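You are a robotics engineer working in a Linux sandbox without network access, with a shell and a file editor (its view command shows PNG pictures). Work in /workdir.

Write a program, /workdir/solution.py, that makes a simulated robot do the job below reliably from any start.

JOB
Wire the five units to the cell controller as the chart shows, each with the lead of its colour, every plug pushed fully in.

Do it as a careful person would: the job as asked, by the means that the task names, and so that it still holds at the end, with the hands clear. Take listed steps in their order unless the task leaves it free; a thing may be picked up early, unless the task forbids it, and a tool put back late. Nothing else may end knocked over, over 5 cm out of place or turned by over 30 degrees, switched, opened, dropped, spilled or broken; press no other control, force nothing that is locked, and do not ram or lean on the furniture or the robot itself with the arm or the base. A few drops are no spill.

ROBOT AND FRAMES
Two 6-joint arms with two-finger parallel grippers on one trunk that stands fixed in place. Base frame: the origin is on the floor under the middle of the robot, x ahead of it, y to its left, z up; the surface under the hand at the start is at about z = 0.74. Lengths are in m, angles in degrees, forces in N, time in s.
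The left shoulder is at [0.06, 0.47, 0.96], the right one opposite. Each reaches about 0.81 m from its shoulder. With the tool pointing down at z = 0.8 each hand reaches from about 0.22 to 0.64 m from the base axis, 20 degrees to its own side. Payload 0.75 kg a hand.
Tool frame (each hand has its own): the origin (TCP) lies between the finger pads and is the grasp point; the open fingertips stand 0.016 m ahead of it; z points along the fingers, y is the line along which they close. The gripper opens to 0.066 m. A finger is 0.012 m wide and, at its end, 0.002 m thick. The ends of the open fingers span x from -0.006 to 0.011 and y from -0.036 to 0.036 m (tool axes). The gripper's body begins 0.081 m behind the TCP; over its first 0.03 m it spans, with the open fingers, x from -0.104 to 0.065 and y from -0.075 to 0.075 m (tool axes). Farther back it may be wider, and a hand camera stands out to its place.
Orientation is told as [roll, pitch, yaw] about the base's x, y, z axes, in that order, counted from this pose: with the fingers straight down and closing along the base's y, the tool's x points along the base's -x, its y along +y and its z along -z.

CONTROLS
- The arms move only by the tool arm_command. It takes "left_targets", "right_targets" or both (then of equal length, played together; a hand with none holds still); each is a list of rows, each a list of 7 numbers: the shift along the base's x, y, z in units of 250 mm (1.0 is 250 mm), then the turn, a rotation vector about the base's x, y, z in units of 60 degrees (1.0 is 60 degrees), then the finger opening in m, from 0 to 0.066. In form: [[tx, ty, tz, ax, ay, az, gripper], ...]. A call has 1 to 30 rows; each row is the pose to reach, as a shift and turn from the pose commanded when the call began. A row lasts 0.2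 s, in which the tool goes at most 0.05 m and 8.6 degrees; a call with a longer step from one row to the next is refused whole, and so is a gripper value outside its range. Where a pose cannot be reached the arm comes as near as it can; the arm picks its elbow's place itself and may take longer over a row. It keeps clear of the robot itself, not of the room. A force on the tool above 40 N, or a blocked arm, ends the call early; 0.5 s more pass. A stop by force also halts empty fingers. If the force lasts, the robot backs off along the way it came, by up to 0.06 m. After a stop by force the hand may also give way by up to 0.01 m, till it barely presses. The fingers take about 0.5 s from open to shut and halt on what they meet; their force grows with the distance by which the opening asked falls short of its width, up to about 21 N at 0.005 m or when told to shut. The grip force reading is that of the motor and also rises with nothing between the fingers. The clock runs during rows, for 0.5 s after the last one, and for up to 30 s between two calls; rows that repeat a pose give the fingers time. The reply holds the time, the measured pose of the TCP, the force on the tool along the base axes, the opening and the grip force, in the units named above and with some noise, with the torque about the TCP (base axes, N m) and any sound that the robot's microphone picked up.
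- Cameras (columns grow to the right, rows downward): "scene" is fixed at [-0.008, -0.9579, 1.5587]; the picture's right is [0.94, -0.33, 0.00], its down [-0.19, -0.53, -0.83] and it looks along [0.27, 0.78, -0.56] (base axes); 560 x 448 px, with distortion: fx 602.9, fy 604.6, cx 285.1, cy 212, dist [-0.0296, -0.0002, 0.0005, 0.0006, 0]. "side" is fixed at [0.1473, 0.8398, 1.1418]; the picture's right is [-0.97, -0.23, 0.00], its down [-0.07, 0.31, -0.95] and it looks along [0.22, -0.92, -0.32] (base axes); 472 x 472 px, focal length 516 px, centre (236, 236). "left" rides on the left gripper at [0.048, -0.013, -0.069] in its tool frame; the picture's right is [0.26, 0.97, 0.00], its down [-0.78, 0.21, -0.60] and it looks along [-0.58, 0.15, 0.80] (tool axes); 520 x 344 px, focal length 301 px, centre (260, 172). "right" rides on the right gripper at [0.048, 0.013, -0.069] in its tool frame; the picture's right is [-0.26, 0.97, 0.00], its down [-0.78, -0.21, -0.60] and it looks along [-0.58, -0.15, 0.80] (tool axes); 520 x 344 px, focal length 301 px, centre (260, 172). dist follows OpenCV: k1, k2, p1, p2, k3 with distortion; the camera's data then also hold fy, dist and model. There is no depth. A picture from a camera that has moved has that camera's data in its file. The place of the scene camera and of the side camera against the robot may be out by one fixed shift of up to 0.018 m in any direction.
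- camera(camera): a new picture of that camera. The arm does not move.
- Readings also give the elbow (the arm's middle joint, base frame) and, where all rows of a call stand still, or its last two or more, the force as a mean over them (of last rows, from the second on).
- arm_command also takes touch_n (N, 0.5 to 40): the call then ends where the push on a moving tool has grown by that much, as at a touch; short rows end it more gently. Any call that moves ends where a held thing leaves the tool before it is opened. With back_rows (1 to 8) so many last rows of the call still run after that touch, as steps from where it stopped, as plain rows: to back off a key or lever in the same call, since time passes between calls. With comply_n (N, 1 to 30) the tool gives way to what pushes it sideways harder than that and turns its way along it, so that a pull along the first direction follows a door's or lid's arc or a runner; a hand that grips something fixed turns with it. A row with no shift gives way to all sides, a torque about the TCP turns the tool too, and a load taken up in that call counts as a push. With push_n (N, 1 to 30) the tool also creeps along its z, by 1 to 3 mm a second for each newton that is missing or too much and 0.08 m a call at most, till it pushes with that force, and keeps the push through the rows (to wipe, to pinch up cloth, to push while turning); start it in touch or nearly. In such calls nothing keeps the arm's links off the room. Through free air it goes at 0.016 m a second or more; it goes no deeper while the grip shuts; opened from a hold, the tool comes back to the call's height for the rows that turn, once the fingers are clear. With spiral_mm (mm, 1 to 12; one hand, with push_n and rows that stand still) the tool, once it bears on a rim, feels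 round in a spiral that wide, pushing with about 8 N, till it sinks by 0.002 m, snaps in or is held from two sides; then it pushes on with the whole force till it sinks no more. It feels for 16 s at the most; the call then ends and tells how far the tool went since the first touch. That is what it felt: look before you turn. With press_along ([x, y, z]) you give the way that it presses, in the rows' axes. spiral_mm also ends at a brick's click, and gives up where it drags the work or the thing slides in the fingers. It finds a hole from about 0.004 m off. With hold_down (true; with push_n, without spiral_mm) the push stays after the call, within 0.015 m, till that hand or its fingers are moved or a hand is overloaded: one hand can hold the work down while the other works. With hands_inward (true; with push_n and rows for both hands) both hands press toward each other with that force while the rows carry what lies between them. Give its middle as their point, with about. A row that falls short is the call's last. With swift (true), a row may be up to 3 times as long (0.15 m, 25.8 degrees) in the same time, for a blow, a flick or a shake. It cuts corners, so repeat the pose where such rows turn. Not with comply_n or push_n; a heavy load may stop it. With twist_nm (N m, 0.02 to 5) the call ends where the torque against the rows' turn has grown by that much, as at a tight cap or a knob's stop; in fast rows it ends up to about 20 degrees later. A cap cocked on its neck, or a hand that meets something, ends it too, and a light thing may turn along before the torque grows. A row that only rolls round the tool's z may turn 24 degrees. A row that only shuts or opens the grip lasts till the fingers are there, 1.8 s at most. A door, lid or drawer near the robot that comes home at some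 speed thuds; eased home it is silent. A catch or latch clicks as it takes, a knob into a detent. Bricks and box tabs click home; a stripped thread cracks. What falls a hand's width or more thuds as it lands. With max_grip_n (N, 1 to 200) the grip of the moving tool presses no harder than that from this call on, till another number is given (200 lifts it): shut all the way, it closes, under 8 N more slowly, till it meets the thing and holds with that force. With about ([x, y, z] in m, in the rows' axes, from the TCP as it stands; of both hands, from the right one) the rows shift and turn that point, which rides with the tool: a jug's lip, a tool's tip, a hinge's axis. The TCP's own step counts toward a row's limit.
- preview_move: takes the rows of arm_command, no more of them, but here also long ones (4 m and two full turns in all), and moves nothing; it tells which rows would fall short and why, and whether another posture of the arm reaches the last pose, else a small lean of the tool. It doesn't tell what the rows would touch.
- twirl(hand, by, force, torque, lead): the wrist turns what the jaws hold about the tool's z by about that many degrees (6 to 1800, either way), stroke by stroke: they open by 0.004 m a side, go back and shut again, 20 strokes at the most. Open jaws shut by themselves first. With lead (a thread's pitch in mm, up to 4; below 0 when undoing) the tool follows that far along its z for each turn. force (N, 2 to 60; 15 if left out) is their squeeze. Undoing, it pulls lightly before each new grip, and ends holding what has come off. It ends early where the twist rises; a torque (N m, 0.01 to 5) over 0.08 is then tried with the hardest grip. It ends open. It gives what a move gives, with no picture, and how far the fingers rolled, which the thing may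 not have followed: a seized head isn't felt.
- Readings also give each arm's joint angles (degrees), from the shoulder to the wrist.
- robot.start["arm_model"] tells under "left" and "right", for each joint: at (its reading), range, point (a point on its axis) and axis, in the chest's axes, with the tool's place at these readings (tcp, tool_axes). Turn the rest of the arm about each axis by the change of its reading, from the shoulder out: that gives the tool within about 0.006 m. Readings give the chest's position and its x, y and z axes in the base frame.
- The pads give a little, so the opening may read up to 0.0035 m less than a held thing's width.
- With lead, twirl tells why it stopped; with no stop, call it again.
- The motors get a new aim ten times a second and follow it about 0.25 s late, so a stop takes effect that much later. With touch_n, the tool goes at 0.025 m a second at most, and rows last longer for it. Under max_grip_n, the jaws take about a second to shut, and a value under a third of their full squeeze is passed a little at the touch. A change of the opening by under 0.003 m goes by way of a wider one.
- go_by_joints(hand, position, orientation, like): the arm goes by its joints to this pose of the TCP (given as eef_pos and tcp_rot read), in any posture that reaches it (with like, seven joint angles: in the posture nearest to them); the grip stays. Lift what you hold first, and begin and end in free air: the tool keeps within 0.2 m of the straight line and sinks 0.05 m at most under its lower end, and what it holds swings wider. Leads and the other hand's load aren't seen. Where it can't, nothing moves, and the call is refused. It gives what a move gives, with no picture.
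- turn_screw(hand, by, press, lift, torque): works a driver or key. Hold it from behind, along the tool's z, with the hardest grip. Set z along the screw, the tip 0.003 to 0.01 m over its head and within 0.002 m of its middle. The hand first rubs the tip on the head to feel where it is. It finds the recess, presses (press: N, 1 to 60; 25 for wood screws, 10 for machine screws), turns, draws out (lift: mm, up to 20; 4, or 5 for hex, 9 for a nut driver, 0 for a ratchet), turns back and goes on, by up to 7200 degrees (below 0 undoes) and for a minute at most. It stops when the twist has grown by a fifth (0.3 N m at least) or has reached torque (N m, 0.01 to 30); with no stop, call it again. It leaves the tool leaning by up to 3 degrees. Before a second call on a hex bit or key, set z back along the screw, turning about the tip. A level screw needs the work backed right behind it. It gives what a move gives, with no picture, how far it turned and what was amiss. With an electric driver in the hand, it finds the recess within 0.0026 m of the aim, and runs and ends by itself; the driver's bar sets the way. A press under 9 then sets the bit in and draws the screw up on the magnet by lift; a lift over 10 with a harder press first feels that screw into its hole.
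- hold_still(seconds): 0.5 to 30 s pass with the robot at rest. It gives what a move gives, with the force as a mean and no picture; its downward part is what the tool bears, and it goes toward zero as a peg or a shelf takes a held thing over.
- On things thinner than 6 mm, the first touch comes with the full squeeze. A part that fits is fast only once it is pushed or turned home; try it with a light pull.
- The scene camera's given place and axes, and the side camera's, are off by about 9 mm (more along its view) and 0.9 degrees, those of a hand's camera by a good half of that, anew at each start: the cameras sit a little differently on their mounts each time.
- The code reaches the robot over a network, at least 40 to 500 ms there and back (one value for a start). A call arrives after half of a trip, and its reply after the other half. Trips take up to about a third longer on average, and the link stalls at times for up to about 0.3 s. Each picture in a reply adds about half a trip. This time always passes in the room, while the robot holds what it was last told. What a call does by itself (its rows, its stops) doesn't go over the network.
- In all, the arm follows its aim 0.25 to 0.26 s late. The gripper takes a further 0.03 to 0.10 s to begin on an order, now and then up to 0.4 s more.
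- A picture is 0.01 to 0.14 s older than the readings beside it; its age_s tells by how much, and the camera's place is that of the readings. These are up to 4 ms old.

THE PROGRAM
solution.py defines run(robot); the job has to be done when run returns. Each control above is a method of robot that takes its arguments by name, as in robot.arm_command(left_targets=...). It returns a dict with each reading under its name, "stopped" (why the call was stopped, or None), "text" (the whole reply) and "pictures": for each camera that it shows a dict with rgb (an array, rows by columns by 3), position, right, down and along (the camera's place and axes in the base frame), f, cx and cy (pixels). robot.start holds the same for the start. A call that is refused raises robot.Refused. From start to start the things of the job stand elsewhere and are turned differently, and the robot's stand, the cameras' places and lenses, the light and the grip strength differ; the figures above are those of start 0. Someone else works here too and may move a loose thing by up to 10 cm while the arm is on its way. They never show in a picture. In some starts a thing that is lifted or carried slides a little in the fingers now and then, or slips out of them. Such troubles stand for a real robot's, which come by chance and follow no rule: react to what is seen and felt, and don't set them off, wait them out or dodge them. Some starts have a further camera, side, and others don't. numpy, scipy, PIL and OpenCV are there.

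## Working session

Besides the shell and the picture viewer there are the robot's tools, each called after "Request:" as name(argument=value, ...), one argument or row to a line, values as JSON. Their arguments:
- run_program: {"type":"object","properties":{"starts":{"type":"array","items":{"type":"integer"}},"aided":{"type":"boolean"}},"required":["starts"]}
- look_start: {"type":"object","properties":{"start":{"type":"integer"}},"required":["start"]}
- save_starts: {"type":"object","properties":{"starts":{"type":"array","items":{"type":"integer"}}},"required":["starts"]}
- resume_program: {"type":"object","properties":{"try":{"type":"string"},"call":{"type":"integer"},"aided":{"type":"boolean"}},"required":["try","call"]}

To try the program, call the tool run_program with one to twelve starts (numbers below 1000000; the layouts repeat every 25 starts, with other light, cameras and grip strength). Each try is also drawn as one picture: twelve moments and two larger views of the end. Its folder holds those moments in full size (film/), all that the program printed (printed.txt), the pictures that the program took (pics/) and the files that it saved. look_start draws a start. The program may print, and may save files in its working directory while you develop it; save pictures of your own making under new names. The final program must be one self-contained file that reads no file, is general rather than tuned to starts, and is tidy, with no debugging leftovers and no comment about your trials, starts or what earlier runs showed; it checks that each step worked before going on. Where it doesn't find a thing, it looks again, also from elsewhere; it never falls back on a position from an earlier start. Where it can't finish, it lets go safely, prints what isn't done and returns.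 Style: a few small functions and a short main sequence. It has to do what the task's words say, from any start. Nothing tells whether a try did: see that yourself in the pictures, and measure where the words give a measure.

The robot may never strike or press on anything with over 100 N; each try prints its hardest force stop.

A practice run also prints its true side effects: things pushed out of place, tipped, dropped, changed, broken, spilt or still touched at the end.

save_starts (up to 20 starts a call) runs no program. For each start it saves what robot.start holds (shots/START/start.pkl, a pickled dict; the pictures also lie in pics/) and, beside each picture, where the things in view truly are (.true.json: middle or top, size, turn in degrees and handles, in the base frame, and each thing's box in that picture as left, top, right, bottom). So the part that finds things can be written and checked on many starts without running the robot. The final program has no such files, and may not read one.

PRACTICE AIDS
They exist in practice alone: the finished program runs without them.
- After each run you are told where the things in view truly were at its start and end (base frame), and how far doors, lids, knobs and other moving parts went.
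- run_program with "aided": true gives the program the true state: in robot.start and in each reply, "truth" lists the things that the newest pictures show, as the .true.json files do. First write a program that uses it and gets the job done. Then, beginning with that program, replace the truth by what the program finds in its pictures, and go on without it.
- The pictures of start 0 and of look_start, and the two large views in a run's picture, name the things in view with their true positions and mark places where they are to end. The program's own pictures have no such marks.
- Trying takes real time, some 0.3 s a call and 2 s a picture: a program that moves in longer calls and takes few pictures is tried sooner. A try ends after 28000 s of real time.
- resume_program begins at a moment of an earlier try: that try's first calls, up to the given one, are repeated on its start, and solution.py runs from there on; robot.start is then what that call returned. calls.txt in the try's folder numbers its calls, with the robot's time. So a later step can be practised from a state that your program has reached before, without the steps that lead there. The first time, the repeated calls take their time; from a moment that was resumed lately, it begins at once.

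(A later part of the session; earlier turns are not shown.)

```bash
cd /workdir; cat src/g_job.py
```

```text
# ---------------------------------------------------------------- looking

# Places of the left hand's camera in the base frame; the right hand's are opposite.
HIGH_EYE, FRONT_EYE, CHART_EYE = (0.28, 0.25, 1.13), (0.28, 0.17, 1.0), (0.26, 0.12, 1.12)
SWEEP = [(-0.09, y) for y in (0.2, -0.2, 0.05, -0.33, 0.33, -0.05)]
SWEEP += [(x, y) for x in (-0.22, -0.03) for y in (0.08, -0.08, 0.3, -0.3)]
SOCKET_VIEWS = (0.27, 0.075, -0.075, -0.275)
# The opening of fingers that hold a plug: at least, and at most by its faces or by its edges.
LEAST_WIDTH, FLAT_WIDTH, EDGE_WIDTH = 0.012, 0.0158, 0.0208


class Loose:
    """A plug that was seen lying on the table; only a close look gives it the full score of 1."""

    def __init__(self, colour, plug, score, fresh=True):
        self.colour, self.plug, self.score, self.fresh = colour, plug, score, fresh


class Cell:
    """The two arms, what the chart asks for, and where the plugs and leads are."""

    def __init__(self, robot):
        self.sounds = []
        self.arms = [Arm(robot, name, self.sounds) for name in ("left", "right")]
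        self.wiring, self.plan, self.ways = {}, None, {}
        self.loose, self.leads, self.drawn_out = [], [], set()
        # Moves that come first: a socket, the socket beside whose plug its own is laid, and how far to the left.
        self.untwists = []
        # How well a sighting has to score, and the places where a close look found no plug.
        self.least_score, self.mistaken = 0.45, []
        # For each plugged socket: its plug's pose, how that was brought in, and how deep it is.
        self.filled, self.used, self.depths = {}, {}, {}
        # A socket is listed each time its plug was moved, a step with it failed, or it was pushed again.
        self.moved, self.failed, self.pushed = [], [], []

    def empty(self, colour=None):
        """The sockets that still want a plug, from left to right."""
        sockets = [name for name in self.wiring if name not in self.filled and colour in (None, self.wiring[name])]
        return sorted(sockets, key=lambda name: -SOCKETS[name])

    def not_home(self):
        """How many plugs sit loosely in their sockets: each snaps as it goes home and pops as it comes out."""
        return len(self.filled) - self.sounds.count("snap") + self.sounds.count("pop")

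    def doubtful(self):
        """The sockets whose plugs should get another push, the likeliest to stand out first."""
        depths = {name: self.depths[name] + 0.002 * self.pushed.count(name) for name in self.filled}
        enough = PIN_LENGTH + 0.001 if self.not_home() > 0 else HOME_DEPTH
        return sorted((name for name in depths if depths[name] < enough), key=depths.get)

    def ends(self, *more):
        """The loose plug, also from those given, for each empty socket; a lead's left plug goes to its left socket."""
        items = sorted({*self.loose, *more}, key=lambda item: -item.plug[1, 3])
        return {socket: item for colour in COLOURS
                for socket, item in zip(self.empty(colour), [item for item in items if item.colour == colour])}

    def nearer_arm(self, y):
        return self.arms[0 if y + self.arms[0].state[1] > 0 else 1]

    def look(self, arm):
        """A picture from an arm's camera, which also updates that arm's calibration."""
        view = arm.view()
        for plug in self.filled.values():
            hide_plug(view, plug)
        arm.locate(view, [name for name in SOCKETS if name not in self.filled])
        return view

    def ways_into(self, socket):
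        """Each arm and grasp that can plug this socket, as (cost, arm, pitch, roll)."""
        if socket not in self.ways:
            ways = [(*best_roll(arm, socket, pitch), arm, pitch) for arm in self.arms for pitch in PITCHES]
            self.ways[socket] = [(cost, arm, pitch, roll) for cost, roll, arm, pitch in ways if cost < np.inf]
        return self.ways[socket]

    def best_way(self, plug, socket):
        """The easiest way to bring a lying plug straight into a socket."""
        ways = [(cost + pick_cost(arm, plug, pitch, self.filled), arm, pitch, roll)
                for cost, arm, pitch, roll in self.ways_into(socket)]
        return min(ways, key=lambda way: way[0])


def travel(arm, goal, last=(0, 0, 0)):
    """Go to a pose by way of the free room in front of the equipment, ending with the given step."""
    ends = [arm.tool(), shifted(goal, -np.array(last))]
    start, end = (shifted(end, (min(-0.075 - end[0, 3], 0), 0, max(0.085 - end[2, 3], 0))) for end in ends)
    if not arm.move(start, *arm.way_round(start, end), end, ends[1], goal, pace=0.04):
        raise Trouble("the arm was stopped on its way")


def look_from(arm, eye, target, above):
    arm.opening = WIDE
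    travel(arm, aimed(arm, eye, np.array(target), above))


def raise_arm(arm):
    """Bring an arm high up on its own side, unless it is there."""
    if norm(arm.in_base(arm.tool() @ arm.mount) * (1, arm.side, 1) - HIGH_EYE) > 0.04:
        look_from(arm, HIGH_EYE, (-0.09, 0.2 * arm.side, 0), 14 * DEG)


def make_room(cell, arm):
    raise_arm(cell.arms[arm is cell.arms[0]])


def sockets_agree(view, count, reach):
    """Whether so many sockets, of both the units and the controller, show just where they are expected."""
    seen = {name for name in SOCKETS if find_socket(view, name, reach) is not None}
    return bool(len(seen) >= count and seen & set(UNITS) and seen & set(PORTS))


def first_fit(arm, y):
    """Calibrate an arm afresh from a view of the sockets near y; True if it worked."""
    arm.state, arm.cover = FIRST_GUESS.copy(), np.diag(FIRST_DOUBT ** 2)
    look_from(arm, FRONT_EYE, (0, y, SOCKET_HEIGHT), 17 * DEG)
    view = arm.view()
    x, y, yaw = guess_bench(view)
    for dx, dy in block([0, 0.025, -0.025], [0, 0.025, -0.025, 0.05, -0.05], [0])[:, :2]:
        arm.state = FIRST_GUESS + np.r_[x + dx, y + dy, 0, yaw, np.zeros(12)]
        arm.cover, arm.looked_from = np.diag(FIRST_DOUBT ** 2), arm.tool()
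        arm.locate(view, SOCKETS)
        if sockets_agree(view, 5, 0.001):
            return True
    return False


def find_equipment(arm):
    """Calibrate an arm from near by, and go on in short steps up to its high place."""
    for y in (0.1, 0.02, 0.16, -0.05, 0.06, 0.22):
        if first_fit(arm, y * arm.side):
            agreed = 0
            for share in (1 / 4, 1 / 3, 1 / 2, 1):
                high = aimed(arm, HIGH_EYE, np.array([-0.03, 0.2 * arm.side, 0]), 14 * DEG)
                arm.move(shifted(arm.tool(), share * gap(high, arm.tool())))
                view = arm.view()
                arm.locate(view, SOCKETS)
                agreed += sockets_agree(view, 3, 0.002)
            if agreed >= 2:
                return
    raise Trouble("the equipment was not found")


def read_chart(cell):
    """Look at the chart, with either hand and turning to its middle, till all its lines are plain."""
    target = (0.2, -cell.arms[0].state[1], 0.13)
    for arm in cell.arms[::-1] * 3:
        make_room(cell, arm)
        look_from(arm, CHART_EYE, target, 17 * DEG)
        view = arm.view()
        sheet = find_chart(view)
        wiring = chart_wiring(view, sheet)
        if wiring:
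            return wiring
        target = apply(sheet, (0, 0, 0.145))
    raise Trouble("the chart could not be read")


def note_plugs(cell, view):
    """Keep the loose plugs and the leads that a picture shows."""
    def trust(item):
        shows = sample(view.clear, view.pixels(apply(item.plug, PLUG_PARTS[0]))).min() > 0.99
        return item.score + (0.15 if item.fresh else -0.4 * shows)

    for colour in COLOURS:
        cell.leads.append((colour, lead_points(view, colour)))
        known = [item for item in cell.loose if item.colour == colour]
        cell.loose = [item for item in cell.loose if item.colour != colour]
        for plug, score in lying_plugs(view, colour, cell.least_score) if cell.empty(colour) else []:
            score -= 0.12 * sum(norm(gap(other, plug)[:3]) < 0.015 for other in cell.mistaken)
            same = [item for item in known if norm(gap(item.plug, plug)[:3]) < 0.02]
            if score > cell.least_score and not any(item.fresh and item.score > score for item in same):
                known = [item for item in known if item not in same] + [Loose(colour, plug, score)]
        cell.loose += sorted(known, key=trust, reverse=True)[:len(cell.empty(colour))]


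def look_over(cell, x, y):
    arm = cell.nearer_arm(y)
    make_room(cell, arm)
    look_from(arm, HIGH_EYE, (x, y, 0), 14 * DEG)
    view = cell.look(arm)
    note_plugs(cell, view)
    return view


def find_links(cell):
    """Linked leads would pull each other out: plan to make room and carry their nearest plugs over each other."""
    for x, y in SWEEP:
        if len(cell.loose) < len(cell.empty()):
            look_over(cell, x, y)
    plugs = {name: item.plug for name, item in cell.ends().items()}
    for left, right in pairwise(sorted(plugs, key=lambda name: -plugs[name][1, 3])):
        one, other = cell.wiring[left], cell.wiring[right]
        ys = plugs[left][1, 3], plugs[right][1, 3]
        ends = cell.empty(one)[::-1], cell.empty(other)
        if (left, right) == (ends[0][0], ends[1][0]) and ys[0] - ys[1] < 0.16 and {*ends[0], *ends[1]} <= set(plugs):
            leads = [(cell.wiring[names[0]], [plugs[name] for name in names]) for names in ends]
            twist = twist_of(look_over(cell, -0.28, np.mean(ys)), *leads)
            if twist >= 2:
                cell.untwists += [(ends[0][1], left, 0.12), (right, left, 0.035), (left, right, 0.035)]
            if twist <= -2:
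                cell.untwists[:0] = [(ends[1][1], right, -0.12), (left, right, -0.035), (right, left, -0.035)]


def plan_move(cell, plugs):
    """As Plan.next_move, but linked leads are freed first."""
    while cell.untwists and {*cell.untwists[0][:2]} <= set(plugs):
        socket, other, offset = cell.untwists[0]
        has_room = cell.wiring[socket] == cell.wiring[other] and abs(gap(plugs[socket], plugs[other])[1]) > 0.1
        if not (cell.moved or has_room):
            return socket, plugs[other][1, 3] + offset
        cell.untwists, cell.moved = cell.untwists[1:], []
    cell.untwists = []
    cell.plan = cell.plan or best_plan(cell.wiring, plugs, -cell.arms[0].state[1])
    return cell.plan.next_move(plugs, cell.moved)


def next_job(cell):
    """Look over the table till the plug that is to be moved next has just been seen."""
    sweep, cell.leads = list(SWEEP), []
    for item in cell.loose:
        item.fresh = item.score == 1
    for _ in range(2 * len(SWEEP)):
        if len(cell.loose) < len(cell.empty()) and sweep:
            look_over(cell, *sweep.pop(0))
            continue
        ends = cell.ends()
        if not ends:
            break
        least = min(cell.failed.count(name) // 6 for name in ends)
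        plugs = {name: item.plug for name, item in ends.items() if cell.failed.count(name) // 6 == least}
        socket, stop = plan_move(cell, plugs)
        if ends[socket].fresh:
            return ends[socket], socket, stop
        cell.loose.remove(ends[socket])
        look_over(cell, *plugs[socket][:2, 3])
    cell.least_score = max(cell.least_score - 0.05, 0.3)
    raise Trouble("no loose plug was found")


def see_lying(cell, view, colour, guess, reach):
    """Measure a lying plug anew, from close by."""
    plug, fit = track_lying(view, colour, guess, reach)
    if fit < 0.52:
        cell.mistaken.append(guess)
        raise Trouble(f"the {colour} plug is not where it was")
    return plug


def see_held(cell, arm, colour):
    """Measure how the plug sits in the fingers, leaving out a roll between them; gives the picture."""
    def track(roll):
        guess = arm.tool() @ arm.held @ pose(turn=(roll, 0, 0))
        plug, fit = track_plug(view, colour, guess, HELD_DOUBT, (0.005, 0, 0.005, 0, 15 * DEG, 0))
        return plug @ pose(turn=(-roll, 0, 0)), fit

    if not LEAST_WIDTH < arm.width < EDGE_WIDTH:
        raise Trouble(f"the {colour} plug is not held")
    view = cell.look(arm)
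    view.clear[:] = 1
    rolls = [0] if arm.width < FLAT_WIDTH else np.radians([12, -12, 23, -23, 34, -34, 45])
    plug, fit = max(map(track, rolls), key=lambda item: item[1])
    if fit < 0.45:
        raise Trouble(f"the {colour} plug sits badly in the fingers")
    arm.held = inv(arm.tool()) @ plug
    return view


def see_seated(cell, view, socket):
    """Note how deep a socket's plug is in, or that the socket is empty."""
    if find_socket(view, socket, 0.004) is not None:
        del cell.filled[socket]
        return
    guess = seat(socket, cell.used[socket][2])
    plug, fit = track_plug(view, cell.wiring[socket], guess, SEATED_DOUBT, (0.008, 0, 0, 30 * DEG, 0, 0))
    cell.depths[socket] = np.clip(tip_in(socket, plug)[0], 0.002, PIN_LENGTH) if fit > 0.5 else 0.008


def check_sockets(cell):
    """Look at every plugged socket, to find those whose plug has come out or stands out."""
    for y in SOCKET_VIEWS:
        sockets = [name for name in cell.filled if y == min(SOCKET_VIEWS, key=lambda at: abs(at - SOCKETS[name]))]
        if sockets:
            arm = cell.nearer_arm(y)
            make_room(cell, arm)
            look_from(arm, FRONT_EYE, (0, y, SOCKET_HEIGHT), 17 * DEG)
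            view = arm.show_plugs(cell.look(arm))
            for name in sockets:
                see_seated(cell, view, name)


# ---------------------------------------------------------------- handling

# For one attempt after the other: where the shut fingers come down over a plug, where they
# then grip it, and their opening on the way there. A snug one passes inside a lead beside the plug.
GRASPS = [((0, 0, 0.017), (0, 0, 0), OPEN), ((0, 0.004, 0.016), (0, 0, 0.003), SNUG),
          ((0, 0, 0.024), (0, 0, 0.0035), OPEN), ((0, -0.004, 0.015), (-0.006, 0, 0.003), SNUG),
          ((0, 0, 0.014), (0.002, 0, 0.0035), OPEN)]
AIM_SHIFTS = [(0, 0), (0, 0.0012), (0, -0.0012), (0.0012, 0), (-0.0012, 0), (0, 0.0024)]
PUSHES = [(0.008, 6), (0.010, 9), (0.0115, 12), (0.0125, 15), (0.0135, 17)]
HOME_DEPTH, LOOSE_DEPTH, TAUT_SPAN, GENTLE_GRIP, MOST_STEPS = 0.0087, 0.0075, 0.40, 5, 60


def move_plug(arm, *plugs, **how):
    """Carry the held plug through these poses."""
    return arm.move(*[plug @ inv(arm.held) for plug in plugs], **how)


def close_on(arm, plug, hand, widest=FLAT_WIDTH):
    """Come down on a plug and shut the fingers: gently, and hard only if they hold nothing else. True if so."""
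    for above, blocked_at in ((0.006, 0.0105), (0, 0.006)):
        arm.move(shifted(hand, (0, 0, above)), pace=0.006)
        if arm.tool()[2, 3] > hand[2, 3] + blocked_at:
            return False
    if norm(gap(hand, arm.tool())[:3]) > 0.0018:
        arm.move(hand, pace=0.006)
    arm.grip(0.0, GENTLE_GRIP)
    if arm.width > widest:
        # The fingertips may be rubbing on the table.
        arm.move(shifted(arm.tool(), (0, 0, 0.002)), pace=0.006)
        arm.grip(0.0, 1.5 * GENTLE_GRIP)
< truncated lines 322-357 >
...o turns its pin ahead."""
    ways = [way for way in pinches(cell, look_over(cell, *item.plug[:2, 3]), item) if way[0] < limit]
    if not ways:
        raise Trouble(f"the {item.colour} lead is out of reach")
    _, arm, pitch, spot, goal = min(ways, key=lambda way: way[0])
    make_room(cell, arm)
    arm.opening = PINCH
    travel(arm, spot @ grasp(pitch) @ pose((0, 0, -0.05)), (0, 0, -0.015))
    spot = onto_lead(cell.look(arm), item.colour, spot)
    start, end = (shifted(at @ grasp(pitch), (0, 0, 0.014)) for at in (spot, goal))
    arm.settle(start, 0.002)
    arm.move(shifted(spot @ grasp(pitch), (0, 0, -0.0018)), pace=0.004)
    arm.move(arm.tool(), push=0)
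    arm.grip(0.0, 2 * GENTLE_GRIP)
    if 0.0007 < arm.width < 0.0048:
        arm.move(start, *arm.way_round(start, end), end, shifted(end, (0, 0, -0.012)), pace=0.012)
    else:
        cell.mistaken.append(spot)
    let_go(arm, PINCH)


def approach(cell, arm, item, pitch, choosy):
    """Bring the open hand over a lying plug, and measure the plug from there."""
    make_room(cell, arm)
    cell.loose.remove(item)
    arm.opening = OPEN
    travel(arm, item.plug @ grasp(pitch) @ pose((0.012, 0, -0.055)), (0, 0, -0.015))
    view = cell.look(arm)
    plug = upright(see_lying(cell, view, item.colour, item.plug, 0.012))
    if dip_of(plug) > dip_of(item.plug) + 14 * DEG:
        cell.loose.append(Loose(item.colour, plug, 1))
        raise Trouble(f"the {item.colour} plug hangs nose down")
    if not right_way_round(view, item.colour, plug):
        cell.loose.append(Loose(item.colour, levelled(end_for_end(plug)), 1))
        raise Trouble(f"the {item.colour} plug lies the other way round")
    if choosy and leads_at(view, item.colour, plug, ON_TOP).mean() > 0.08 and arm.in_base(plug)[0] > BODY_FRONT + 0.15:
        pull_back(cell, Loose(item.colour, levelled(plug), 1), 2 * TOO_HARD)
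        raise Trouble(f"another lead lay across the {item.colour} plug")
    return plug


def caught_lead(cell, arm, colour, strict):
    """Whether another lead has come up with the held plug: on top of it, or staying beside it as the hand moves."""
    def leads_seen():
        view = arm.show_plugs(see_held(cell, arm, colour))
        plug = arm.tool() @ arm.held
        plain = before_table(view, *apply(plug, BESIDE).T[::2])
        return leads_at(view, colour, plug, ON_TOP), leads_at(view, colour, plug, BESIDE) * plain

    top, beside = leads_seen()
    for step in ((0, 0.025, 0.02), (0, -0.05, 0.005)):
        if top.mean() > 0.1 or beside.mean() < 0.05 or not strict:
            return top.mean() > 0.1
        arm.move(shifted(arm.tool(), step))
        beside = np.minimum(beside, leads_seen()[1])
    return beside.mean() > 0.05


def pick(cell, arm, item, pitch, attempt):
    """Take a lying plug up, and no other lead with it.

    The fingers come down shut and open just over the plug, which parts the leads
    above it, and the plug is drawn back from under those on its pin before it is lifted.
    """
    over, shift, opening = GRASPS[attempt % len(GRASPS)]
    plug = approach(cell, arm, item, pitch, attempt < 2)
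    arm.grip(0.001)
    arm.move(plug @ pose(over) @ pose((0, 0, plug[2, 3] - PLUG_HALF)) @ grasp(pitch), pace=0.01)
    arm.grip(OPEN)
    seen = see_lying(cell, cell.look(arm), item.colour, plug, 0.006)
    plug, on_edge = upright(seen), abs(seen[2, 1]) > 0.15
    hand = plug @ pose(shift) @ grasp(pitch)
    if opening == SNUG and not on_edge:
        arm.settle(shifted(hand, (0, 0, 0.013)), 0.0008)
        arm.grip(opening)
    if not close_on(arm, plug, hand, EDGE_WIDTH if on_edge else FLAT_WIDTH):
        let_go(arm, OPEN)
        raise Trouble(f"the {item.colour} plug could not be gripped")
    move_plug(arm, plug @ pose((-0.016, 0, 0.002)), plug @ pose((-0.016, 0, 0.035)), pace=0.012)
    if caught_lead(cell, arm, item.colour, attempt < 5):
        lay_down(cell, arm, item.colour, levelled(plug) @ pose((0, 0.012 * (-1) ** attempt, 0)))
        raise Trouble(f"another lead was caught with the {item.colour} plug")


def draw_out(cell, arm, colour, y):
    """Before a loose lead is first carried over others toward y, lift it till nearly taut.

    That draws it from under any lead that lies on it, which it would otherwise wrap and drag along.
    """
    start = (arm.tool() @ arm.held)[1, 3]
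    mates = [item.plug for item in cell.loose if item.colour == colour]
    others = [item.plug[1, 3] for item in cell.loose if item.colour != colour] + [SOCKETS[name] for name in cell.filled]
    passes = any(min(start, y) < at < max(start, y) for at in others)
    if cell.plan and mates and passes and colour not in cell.drawn_out:
        cell.drawn_out.add(colour)
        for at in start + arm.side * np.arange(0, 0.3, 0.03):
            height = np.sqrt(max(TAUT_SPAN ** 2 - norm(mates[0][:2, 3] - (STOP_X, at)) ** 2, 0.01))
            top = flat_pose(STOP_X, at, height, 0) @ inv(arm.held)
            if arm.strain(top) < TOO_HARD:
                travel(arm, top)
                return


def lay_down(cell, arm, colour, spot):
    """Lower the held plug onto the table and let go."""
    for height in (0.008, 0.0005):
        move_plug(arm, shifted(spot, (0, 0, height)), pace=0.008)
    let_go(arm)
    cell.loose.append(Loose(colour, spot, 0.5, fresh=False))


def set_down(cell, arm, colour, spot):
    """Carry the held plug to a spot on the table and lay it down."""
    travel(arm, shifted(spot, (0, 0, 0.03)) @ inv(arm.held), (0, 0, -0.015))
    see_held(cell, arm, colour)
    lay_down(cell, arm, colour, spot)


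def spots_near(y):
    grid = block(np.arange(-0.21, -0.08, 0.02), y + np.arange(-0.14, 0.145, 0.014), np.radians([-25, 0, 25]))
    return [flat_pose(x, to, PLUG_HALF, yaw) for x, to, yaw in grid]


def spots_beside(view, item, side):
    """Places along a lying plug and its lead, on one side of them."""
    line = [item.plug @ pose((x, 0, 0)) for x in (0.04, 0.02, 0)] + follow_lead(view, item.colour, item.plug, 10)[0]
    return [levelled(at) @ pose((0, side * offset, 0)) for at in line for offset in (0.022, 0.028, 0.035, 0.045)]


def free_spot(cell, arm, item, pitch, socket, y, spots=None):
    """A free place near y that this arm reaches and from which the plug can be brought into the socket."""
    plugs = [other.plug for other in cell.loose if other is not item]
    taken = np.vstack([points for colour, points in cell.leads if colour != item.colour]
                      + [apply(plug, PLUG_AND_TAIL) for plug in plugs])
    fences = [plug[1, 3] for plug in plugs] + [SOCKETS[name] for name in cell.empty(item.colour) if name != socket]
    leads = KDTree(taken[:, :2])
    taker = min(cell.ways_into(socket), key=lambda way: way[0])[1]
    lying = {name: end.plug for name, end in cell.ends(item).items()}

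    @lru_cache
    def outlook(to):
        swaps = any((to - lying[name][1, 3]) * np.sign(SOCKETS[socket] - SOCKETS[name]) < 0.025
                    for name in cell.empty(item.colour) if name != socket and name in lying)
        return 4 * swaps + (cell.plan.effort(lying | {socket: item.plug}, cell.moved, (socket, to)) if cell.plan else 0)

    def rough_cost(spot):
        x, to = spot[:2, 3]
        room = (abs(apply(inv(spot), taken)[:, :2]) - (0.028, 0.018)).max(1).min(initial=1)
        crosses = leads.query(np.linspace(item.plug[:2, 3], (x, to), 30))[0].min() < 0.004
        return ((max(0.012 - room, 0) / 0.008) ** 2 + 3 * crosses + arm.stretch(spot) + min(taker.stretch(spot), 3)
                + sum(lane_cost(spot, name) for name in cell.wiring if name != socket) + 2.5 * outlook(to)
                + 3 * sum(min(y, to) < fence < max(y, to) for fence in fences)
                + ((to - y) / 0.05) ** 2 + ((x - item.plug[0, 3]) / 0.15) ** 2 + (yaw_of(spot) / (40 * DEG)) ** 2)

    spots = [spot for spot in spots or spots_near(y)
             if arm.in_base(spot)[0] > BODY_FRONT + 0.09 and spot[0, 3] < -0.06 and abs(spot[1, 3]) < TABLE_HALF]
    return min(sorted(spots, key=rough_cost)[:16], key=lambda spot: rough_cost(spot)
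               + pick_cost(arm, spot, pitch, cell.filled) + min(cell.best_way(spot, socket)[0], 2 * TOO_HARD))


def put_aside(cell, item, socket, y):
    """Move a plug to a free place near y."""
    goal = flat_pose(STOP_X, y, PLUG_HALF, 0)
    ways = [(pick_cost(arm, item.plug, pitch, cell.filled) + arm.stretch(goal), arm, pitch)
            for arm in cell.arms for pitch in (*PITCHES, *STEEP_PITCHES)]
    cost, arm, pitch = min(ways, key=lambda way: way[0])
    if cost == np.inf:
        pull_back(cell, item)
        raise Trouble(f"the {item.colour} plug was out of reach")
    make_room(cell, arm)
    look_from(arm, HIGH_EYE, goal[:3, 3], 14 * DEG)
    view = cell.look(arm)
    cell.leads += [(colour, lead_points(view, colour)) for colour in COLOURS]
    spots = [spot for _, other, offset in cell.untwists[:1] if cell.wiring[other] != item.colour
             for spot in spots_beside(view, cell.ends()[other], np.sign(offset))]
    spot = free_spot(cell, arm, item, pitch, socket, y, spots)
    pick(cell, arm, item, pitch, cell.failed.count(socket))
    draw_out(cell, arm, item.colour, y)
    set_down(cell, arm, item.colour, spot)


def enter(cell, arm, socket, roll, aim):
    """Line the held plug up by sight and feel for the hole; True if the pin went in."""
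    def step(depth, above=0.0, push=None):
        plug = shifted(seat(socket, roll, depth), (0, aim[0], aim[1] + above))
        move_plug(arm, plug, pace=0.006 if push is None else 0.002, push=push)
        return tip_in(socket, arm.tool() @ arm.held)

    colour = cell.wiring[socket]
    step(-0.018, 0.003)
    see_held(cell, arm, colour)
    step(-0.011, 0.0015)
    step(-0.006, 0.0005)
    see_held(cell, arm, colour)
    if norm(step(-0.002)[1:] - aim) < 0.0012:
        step(0.005, push=3)
        see_held(cell, arm, colour)
        if tip_in(socket, arm.tool() @ arm.held)[0] > 0.0026:
            return True
    step(-0.012)
    step(-0.028, 0.005)
    return False


def push_home(cell, arm, socket, roll):
    """Push harder step by step till the plug has snapped in and the push is firm, and let go."""
    before = cell.not_home()
    for index, (goal, push) in enumerate(PUSHES):
        snapped = cell.not_home() < max(before, 1) and index > 0
        if snapped and norm(arm.force) > 27:
            break
        if not move_plug(arm, seat(socket, roll, goal), pace=0.002, push=push) or snapped:
            break
    let_go(arm)
    cell.depths[socket] = PIN_LENGTH if cell.not_home() < max(before, 1) else 0.004


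def plug_in(cell, arm, socket, pitch, roll):
    """Bring the held plug before its socket, into it and home; False if it is still in the hand."""
    travel(arm, shifted(seat(socket, roll, -0.04), (0, 0, 0.008)) @ inv(arm.held), (0.015, 0, -0.008))
    see_held(cell, arm, cell.wiring[socket])
    if clearance(seat(socket, roll) @ inv(arm.held), EQUIPMENT) < 0:
        return False
    if not any(enter(cell, arm, socket, roll, aim) for aim in AIM_SHIFTS):
        return False
    cell.filled[socket], cell.used[socket], cell.depths[socket] = seat(socket, roll), (arm, pitch, roll), 0.0
    push_home(cell, arm, socket, roll)
    return True


def bring_in(cell, item, socket, arm, pitch, roll):
    """Take a lying plug into its socket; if it won't go in, lay it down before it."""
    pick(cell, arm, item, pitch, cell.failed.count(socket))
    draw_out(cell, arm, item.colour, SOCKETS[socket])
    if not plug_in(cell, arm, socket, pitch, roll):
        set_down(cell, arm, item.colour, free_spot(cell, arm, item, pitch, socket, SOCKETS[socket]))
        raise Trouble(f"the {item.colour} plug did not go into {socket}")


def push_again(cell, socket):
    """Grip a plug that may stand out of its socket, and push it home."""
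    cell.pushed.append(socket)
    arm, pitch, roll = cell.used[socket]
    make_room(cell, arm)
    arm.opening = NARROW
    travel(arm, seat(socket, roll) @ grasp(pitch) @ CLEAR_OF_PLUG, (0.008, 0, -0.012))
    see_seated(cell, arm.show_plugs(cell.look(arm)), socket)
    if socket in cell.filled:
        plug = seat(socket, roll, cell.depths[socket])
        if not close_on(arm, plug, plug @ grasp(pitch), EDGE_WIDTH):
            let_go(arm)
            raise Trouble(f"the plug in {socket} could not be gripped")
        push_home(cell, arm, socket, roll)


def wire_one(cell):
    """Take one loose plug into its socket, or a step toward that."""
    item, socket, stop = next_job(cell)
    cost, arm, pitch, roll = cell.best_way(item.plug, socket)
    try:
        if cell.failed.count(socket) % 6 == 3:
            pull_back(cell, item)
            raise Trouble(f"the {item.colour} plug had to be moved by its lead")
        if stop is not None or cost > TOO_HARD:
            put_aside(cell, item, socket, (item.plug[1, 3] + SOCKETS[socket]) / 2 if stop is None else stop)
        else:
            bring_in(cell, item, socket, arm, pitch, roll)
    except Trouble:
        cell.failed.append(socket)
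        raise
    cell.moved.append(socket)


def recover(cell):
    """Lay down what a hand still holds, and open it."""
    for arm in cell.arms:
        if arm.held is not None and arm.width > 0.008:
            plug = shifted(arm.tool() @ arm.held, (-0.02, 0, 0))
            spot = flat_pose(min(plug[0, 3], -0.1), plug[1, 3], PLUG_HALF, yaw_of(plug))
            move_plug(arm, plug, shifted(spot, (0, 0, 0.035)), shifted(spot, (0, 0, 0.002)), pace=0.008)
        if arm.held is not None:
            let_go(arm, OPEN)


def wire_all(cell):
    """Plug one socket after the other; look at them all after any pop, and when nothing is left to do."""
    pops_checked, all_checked = 0, False
    for _ in range(MOST_STEPS):
        try:
            if cell.sounds.count("pop") > pops_checked or not (cell.doubtful() or cell.empty() or all_checked):
                pops_checked = cell.sounds.count("pop")
                check_sockets(cell)
                all_checked = True
            elif cell.doubtful():
                all_checked = False
                push_again(cell, cell.doubtful()[0])
            elif cell.empty():
                all_checked = False
                wire_one(cell)
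            else:
                break
        except FAULTS as trouble:
            print("Trying again:", trouble)
            recover(cell)
    unwired = cell.empty() + [name for name in cell.filled if cell.depths[name] < LOOSE_DEPTH]
    if unwired:
        raise Trouble(f"no plug is fully in at {', '.join(unwired)}")


def run(robot):
    cell = Cell(robot)
    try:
        for arm in cell.arms:
            make_room(cell, arm)
            find_equipment(arm)
        cell.wiring = read_chart(cell)
        with suppress(*FAULTS):
            find_links(cell)
        wire_all(cell)
    except FAULTS as trouble:
        print("Not done:", trouble)
    for arm in cell.arms:
        with suppress(*FAULTS):
            raise_arm(arm)
```

```bash
cd /workdir; sed -n 318,360p src/g_job.py; cat src/c_plug.py
```

```text
    if arm.width > widest:
        # The fingertips may be rubbing on the table.
        arm.move(shifted(arm.tool(), (0, 0, 0.002)), pace=0.006)
        arm.grip(0.0, 1.5 * GENTLE_GRIP)
    held = inv(arm.tool()) @ plug
    arm.held = pose(held[:3, 3] * (1, 0, 1), (0, np.arctan2(-held[2, 0], held[0, 0]), 0))
    if arm.width < widest + 0.001:
        arm.grip(0.0)
    return LEAST_WIDTH < arm.width < widest


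def let_go(arm, opening=NARROW):
    arm.move(arm.tool(), push=0)
    arm.grip(opening)
    arm.held = None
    arm.move(arm.tool() @ CLEAR_OF_PLUG, pace=0.012)


def pinches(cell, view, item):
    """The ways to pinch a lying plug's lead and draw it back, as (cost, arm, pitch, from where, to where)."""
    others = KDTree(np.vstack([lead_points(view, colour) for colour in COLOURS if colour != item.colour])[:, :2])
    anchors = [plug for name, plug in cell.filled.items() if cell.wiring[name] == item.colour]
    spots, scores = follow_lead(view, item.colour, item.plug, 26)
    for index, spot in enumerate(spots[5:], 5):
        crowd = (max(0.02 - others.query(spot[:2, 3])[0], 0) / 0.005) ** 2
        missed = sum(norm(gap(other, spot)[:3]) < 0.015 for other in cell.mistaken)
        doubt = 15 * (scores[index] < 0.5) + 4 * missed + index / 5
        for arm, pitch in product(cell.arms, np.radians([0, 15, 30])):
            ahead = pose(spot[:3, 3])
            room = arm.in_base(ahead @ grasp(pitch) @ CLEAR_OF_PLUG @ arm.mount)[0] - BODY_FRONT
            for back in np.clip(room, 0, (0.12, 0.06)):
                goal = shifted(ahead, (-back, -0.05 * spot[1, 0], 0))
                crosses = others.query(np.linspace(spot, goal, 25)[:, :2, 3])[0].min() < 0.005
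                if all(norm(gap(goal, anchor)[:3]) + 0.006 * index < LONGEST_SPAN for anchor in anchors):
                    cost = pick_cost(arm, spot, pitch, cell.filled) + pitch / (6 * DEG) + ((0.12 - back) / 0.04) ** 2
                    yield cost + crowd + doubt + 2 * TOO_HARD * crosses, arm, pitch, spot, goal


def pull_back(cell, item, limit=np.inf):
    """Draw a plug that can't be gripped back over the table by its lead, which also turns its pin ahead."""
    ways = [way for way in pinches(cell, look_over(cell, *item.plug[:2, 3]), item) if way[0] < limit]
    if not ways:
        raise Trouble(f"the {item.colour} lead is out of reach")


# ---------------------------------------------------------------- plugs

# Rolls and dips (degrees) at which a plug may rest on the table.
SLANTS = [(15, 0), (-15, 0), (35, 0), (-35, 0)] + [(roll, dip) for dip in (22, 40, 58) for roll in (0, 30, -30)]


def plug_outline(view, frame):
    """Points on a plug's outline as the camera sees it, their outward normals and weights."""
    hulls = [cv2.convexHull(np.float32(view.pixels(part, frame)), returnPoints=False)[:, 0] for part in PLUG_PARTS]
    points, normals = [], []
    for index, part in enumerate(PLUG_PARTS):
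        corners = part[np.r_[hulls[index], hulls[index][0]]]
        pixels = view.pixels(corners, frame)
        lengths = np.r_[0, np.cumsum(norm(np.diff(pixels, axis=0), axis=1))]
        other = np.float32(view.pixels(PLUG_PARTS[1 - index][hulls[1 - index]], frame))
        for length in np.linspace(0, lengths[-1], (64, 24)[index], endpoint=False):
            k = np.searchsorted(lengths, length, "right") - 1
            share = (length - lengths[k]) / (lengths[k + 1] - lengths[k])
            along = (pixels[k + 1] - pixels[k]) / (lengths[k + 1] - lengths[k])
            point = corners[k] + share * (corners[k + 1] - corners[k])
            covered = cv2.pointPolygonTest(other, tuple(map(float, view.pixels(point, frame))), True) > -1
            if not covered and point[0] > BOOT_END + 0.001:
                points.append(point)
                normals.append((along[1], -along[0]))
    points = np.array(points)
    return points, np.array(normals), np.where(points[:, 0] < PLUG_REAR, 0.5, 1.0)


def hide_plug(view, plug):
    for part in PLUG_PARTS:
        paint(view.clear, view.pixels(apply(plug, part)), 0, 3)


def fit_plug(view, colour, guess, doubt):
    """A plug's pose from its outline near a guess, and the share of the outline that fits.

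    doubt tells how far the guess may be off, along and about the plug's own axes.
    """
    size = BLACK_SIZE if colour == "black" else np.eye(4)

    def frame_of(x):
        return inv(view.camera) @ guess @ pose(x[:3], x[3:]) @ size

    state, _, fit = fit_edges(
        view, view.tone(colour), lambda frame: plug_outline(view, frame), frame_of,
        np.zeros(6), np.zeros(6), np.diag(np.square(doubt)), (4, 3, 2, 2))
    return guess @ pose(state[:3], state[3:]), fit.sum() / max(len(fit), 30)


def track_plug(view, colour, guess, doubt, spread):
    """As fit_plug, but it also searches within spread, in case the plug has moved."""
    frame = inv(view.camera) @ guess
    points, outward, _ = plug_outline(view, frame)
    step = np.clip(0.0012 * view.focal / norm(frame[:3, 3]), 2, 4)
    image = cv2.GaussianBlur(view.tone(colour), (0, 0), step / 2)
    x = best_guess(lambda x: contrast(view, image, points, outward, frame @ pose(x[:3], x[3:]), step),
                   np.zeros(6), spread, count=250)[0]
    near, far = (fit_plug(view, colour, start, doubt) for start in (guess, guess @ pose(x[:3], x[3:])))
    return far if far[1] > near[1] + 0.06 else near


def without_others(view, colour):
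    """The same picture with the other coloured leads marked as not clear."""
    view = copy(view)
    view.clear = view.clear * (cv2.dilate(view.covered(colour), np.ones((3, 3))) < 0.5)
    return view


def resting(plug, roll, dip):
    """The pose of a plug at this place that touches the table, rolled about its pin and nose down by dip."""
    plug = levelled(plug) @ pose(turn=(0, dip, 0)) @ pose(turn=(roll, 0, 0))
    corners = np.vstack([block([PLUG_REAR, PLUG_FRONT], *[[-PLUG_HALF, PLUG_HALF]] * 2), circle(PIN_TIP, 0.002)])
    return shifted(plug, (0, 0, -apply(plug, corners)[:, 2].min()))


def track_lying(view, colour, guess, reach):
    """As track_plug, for a plug on the table: its lead may hold it aslant, and other leads may cross it."""
    view = without_others(view, colour)
    spread = (reach, reach, 0, 0, 0, 20 * reach)
    best = track_plug(view, colour, levelled(guess), LYING_DOUBT, spread)
    for roll, dip in np.radians(SLANTS):
        if best[1] < (0.62 if dip else 0.75):
            plug = track_plug(view, colour, resting(guess, roll, dip), LYING_DOUBT, spread)[0]
            plug, fit = fit_plug(view, colour, plug, TILTED_DOUBT)
            best = max(best, (plug, fit - (0.12 if dip else 0.05)), key=lambda item: item[1])
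    return best


def leads_at(view, colour, plug, points):
    """How much another lead shows at each of these points of a plug's frame."""
    return sample(view.others(colour) * cv2.erode(view.clear, np.ones((7, 7))), view.pixels(apply(plug, points)))


def before_table(view, xs, zs):
    """Whether the camera sees points with these x and z against the open table, and not against the equipment."""
    eye = view.camera[:3, 3]
    return eye[0] + (xs - eye[0]) * eye[2] / (eye[2] - zs) < -0.003


def onto_lead(view, colour, spot):
    """A pose from follow_lead, moved sideways onto the lead as this view shows it."""
    points = block(np.linspace(-0.006, 0.006, 5), np.linspace(-0.012, 0.012, 25), [-0.005])
    shown = sample(view.likeness(colour) * view.clear, view.pixels(apply(spot, points)))
    return spot @ pose((0, shown @ points[:, 1] / (shown.sum() + 0.5), 0))


def follow_lead(view, colour, plug, count):
    """Poses every 6 mm along a lying plug's lead, heading toward the plug, and how plainly it shows at each."""
    image = np.maximum(view.likeness(colour) * view.clear, 0.4 * np.maximum(view.covered(colour), 1 - view.clear))
    point, heading, frames, scores = apply(plug, (PLUG_REAR, 0, -0.003)), yaw_of(plug), [], []
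    for index in range(count):
        turns = np.radians(np.arange(-40, 41, 5) if index else [0])
        ways = -np.c_[np.cos(heading + turns), np.sin(heading + turns), 0 * turns]
        along = sample(image, view.pixels(point + ways[:, None] * np.arange(0.004, 0.017, 0.002)[:, None])).mean(1)
        best = (along - 0.3 * turns ** 2).argmax()
        if along[best] < 0.3 or point[0] > -0.012:
            break
        point, heading = point + 0.006 * ways[best], heading + turns[best]
        frames.append(flat_pose(*point[:2], PLUG_HALF, heading))
        scores.append(along[best])
    return frames, scores


def lead_path(view, colour, plugs, other):
    """Points along a lying lead, and how much of its colour shows at each, by a measure blind to the other colour."""
    there, back = ([plug, *follow_lead(view, colour, plug, 39)[0]] for plug in plugs)
    path = np.array([spot[:3, 3] for spot in there + back[::-1]]) - (0, 0, 0.003)
    path = np.linspace(path[:-1], path[1:], 5, endpoint=False, axis=1).reshape(-1, 3)
    if colour == "black":
        return path, np.full(len(path), 0.68)
    across = np.cross(gaussian_filter1d(path, 4, axis=0, order=1), (0, 0, 1))
    across = across[:, None] / (norm(across, axis=1)[:, None, None] + 1e-9) * np.linspace(-0.004, 0.004, 17)[:, None]
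    blind = HUES.get(other, HUES[colour] + 90)
    weights = np.sin(np.radians(np.array([0, 120, 240]) - blind)) * np.sin(np.radians(HUES[colour] - blind))
    shown = sample(view.rgb @ np.float32(weights), view.pixels(path[:, None] + across)).max(1)
    return path, shown / np.maximum(median_filter(shown, 81, mode="nearest"), 0.01)


def unbroken(lead, other, index):
    """How well a lead keeps its colour all through its crossing with the other one at this index."""
    path, shown = lead
    stretches = label(KDTree(other[0]).query(path)[0] < 0.005)[0]
    return shown[stretches == stretches[index]].min()


def twist_of(view, *leads):
    """The half turns that two lying leads, each given as (colour, plugs), make about each other.

    Each crossing counts 1 or -1, by the way in which the upper lead passes over the lower.
    """
    one, other = (lead_path(view, *lead, mate[0]) for lead, mate in permutations(leads))
    twist = 0
    for i, j in zip(*np.nonzero(norm(one[0][:-1, None] - other[0][:-1], axis=2) < 0.005)):
        (a, b), (c, d) = one[0][i:i + 2], other[0][j:j + 2]
        turn = np.cross(b - a, d - c)[2]
        shares = np.cross(c - a, [d - c, b - a])[:, 2] / (turn + 1e-15)
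        if shares.min() >= 0 and shares.max() < 1:
            twist += np.sign(turn * (unbroken(one, other, i) - unbroken(other, one, j)))
    return twist


def end_for_end(plug):
    return plug @ flat_pose(PLUG_FRONT + PLUG_REAR, 0, 0, np.pi)


def right_way_round(view, colour, plug):
    """Whether a lying plug's lead leaves it at the rear, as far as the picture tells."""
    rear, front = (sum(follow_lead(view, colour, way, 6)[1]) for way in (plug, end_for_end(plug)))
    return front < rear + 1.4


def lying_plugs(view, colour, least):
    """The plugs of a colour that lie on the table in this view and score more than least, as (pose, score)."""
    signs = (np.maximum(2 * view.likeness(colour), 1.2 * view.covered(colour)) - 1) * view.clear
    xs, ys = np.arange(-0.4, 0.05, MM), np.arange(-0.56, 0.56, MM)
    ground = view.matrix() @ np.array([[0, MM, xs[0]], [MM, 0, ys[0]], [0, 0, PLUG_HALF], [0, 0, 1]])
    plan = cv2.warpPerspective(signs, ground, (len(ys), len(xs)), flags=cv2.WARP_INVERSE_MAP | cv2.INTER_LINEAR)
    plan[~before_table(view, xs, PLUG_HALF)] = 0
    blobs = cv2.blur(plan, (11, 11)) - 0.7 * np.maximum(cv2.blur(plan, (61, 61)) + 0.3, 0)
    blobs[-50:] = blobs[:50] = blobs[:, -50:] = blobs[:, :50] = -1
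    plugs = []
    for _ in range(4):
        row, column = np.unravel_index(blobs.argmax(), blobs.shape)
        if blobs[row, column] < least:
            break
        patch = plan[row - 50:row + 51, column - 50:column + 51]
        plug, score = match_plug(view, patch, np.array([xs[row], ys[column], PLUG_HALF]))
        cv2.circle(blobs, (int(column), int(row)), 14, -1, -1)
        whole = sample(view.clear, view.pixels(apply(plug, block([-0.03, -0.015, 0, 0.018], [-0.01, 0, 0.01], [0]))))
        if score > least and whole.mean() > 0.8 and all(norm(gap(plug, other)[:3]) > 0.013 for other, _ in plugs):
            plug = plug if right_way_round(view, colour, plug) else end_for_end(plug)
            plug, fit = track_plug(without_others(view, colour), colour, plug, FAR_DOUBT, (0.006, 0, 0, 0, 0, 0))
            plugs.append((levelled(plug), min(score, fit - 0.08)))
    return [(plug, score) for plug, score in plugs if score > least]


def levelled(plug):
    return flat_pose(*plug[:2, 3], PLUG_HALF, yaw_of(plug))


def dip_of(plug):
    return np.arcsin(-plug[2, 0])


def upright(plug):
    """A lying plug's pose as the fingers take it: not rolled, and level unless it hangs nose down."""
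    frame = shifted(levelled(plug), (0, 0, max(plug[2, 3] - PLUG_HALF - 0.001, 0)))
    return frame @ pose(turn=(0, dip_of(plug) * (dip_of(plug) > 15 * DEG), 0))


def match_plug(view, patch, middle):
    """The best pose of a plug in a patch of a plan view of the table, and its score."""
    eye, best = view.camera[:3, 3], (None, -np.inf)
    lead = np.vstack([circle(BOOT_END, 0.002), circle(BOOT_END - 0.008, 0.002)])
    for yaw in np.arange(0, 360, 7.5) * DEG:
        shape = np.zeros((71, 71), np.float32)
        for part in (*PLUG_PARTS, lead):
            rays = apply(flat_pose(*middle, yaw), part) - eye
            flat = eye + rays * (middle[2] - eye[2]) / rays[:, 2:] - middle
            paint(shape, flat[:, 1::-1] / MM + 35, 1)
        rim = cv2.dilate(shape, np.ones((9, 9))) - shape
        scores = cv2.matchTemplate(patch, (shape - 0.3 * rim) / (shape + 0.3 * rim).sum(), cv2.TM_CCORR)
        if scores.max() > best[1]:
            row, column = np.unravel_index(scores.argmax(), scores.shape)
            best = flat_pose(*middle + np.array([row - 15, column - 15, 0]) * MM, yaw), scores.max()
    return best


def lead_points(view, colour):
    """Points on the table, in front of the equipment, that have a lead's colour."""
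    points = block(np.arange(-0.35, -0.01, 0.003), np.arange(-0.45, 0.45, 0.003), [0.003])
    pixels = view.pixels(points).reshape(-1, 300, 2)
    return points[sample(view.likeness(colour) * view.clear, pixels).ravel() > 0.4]
```

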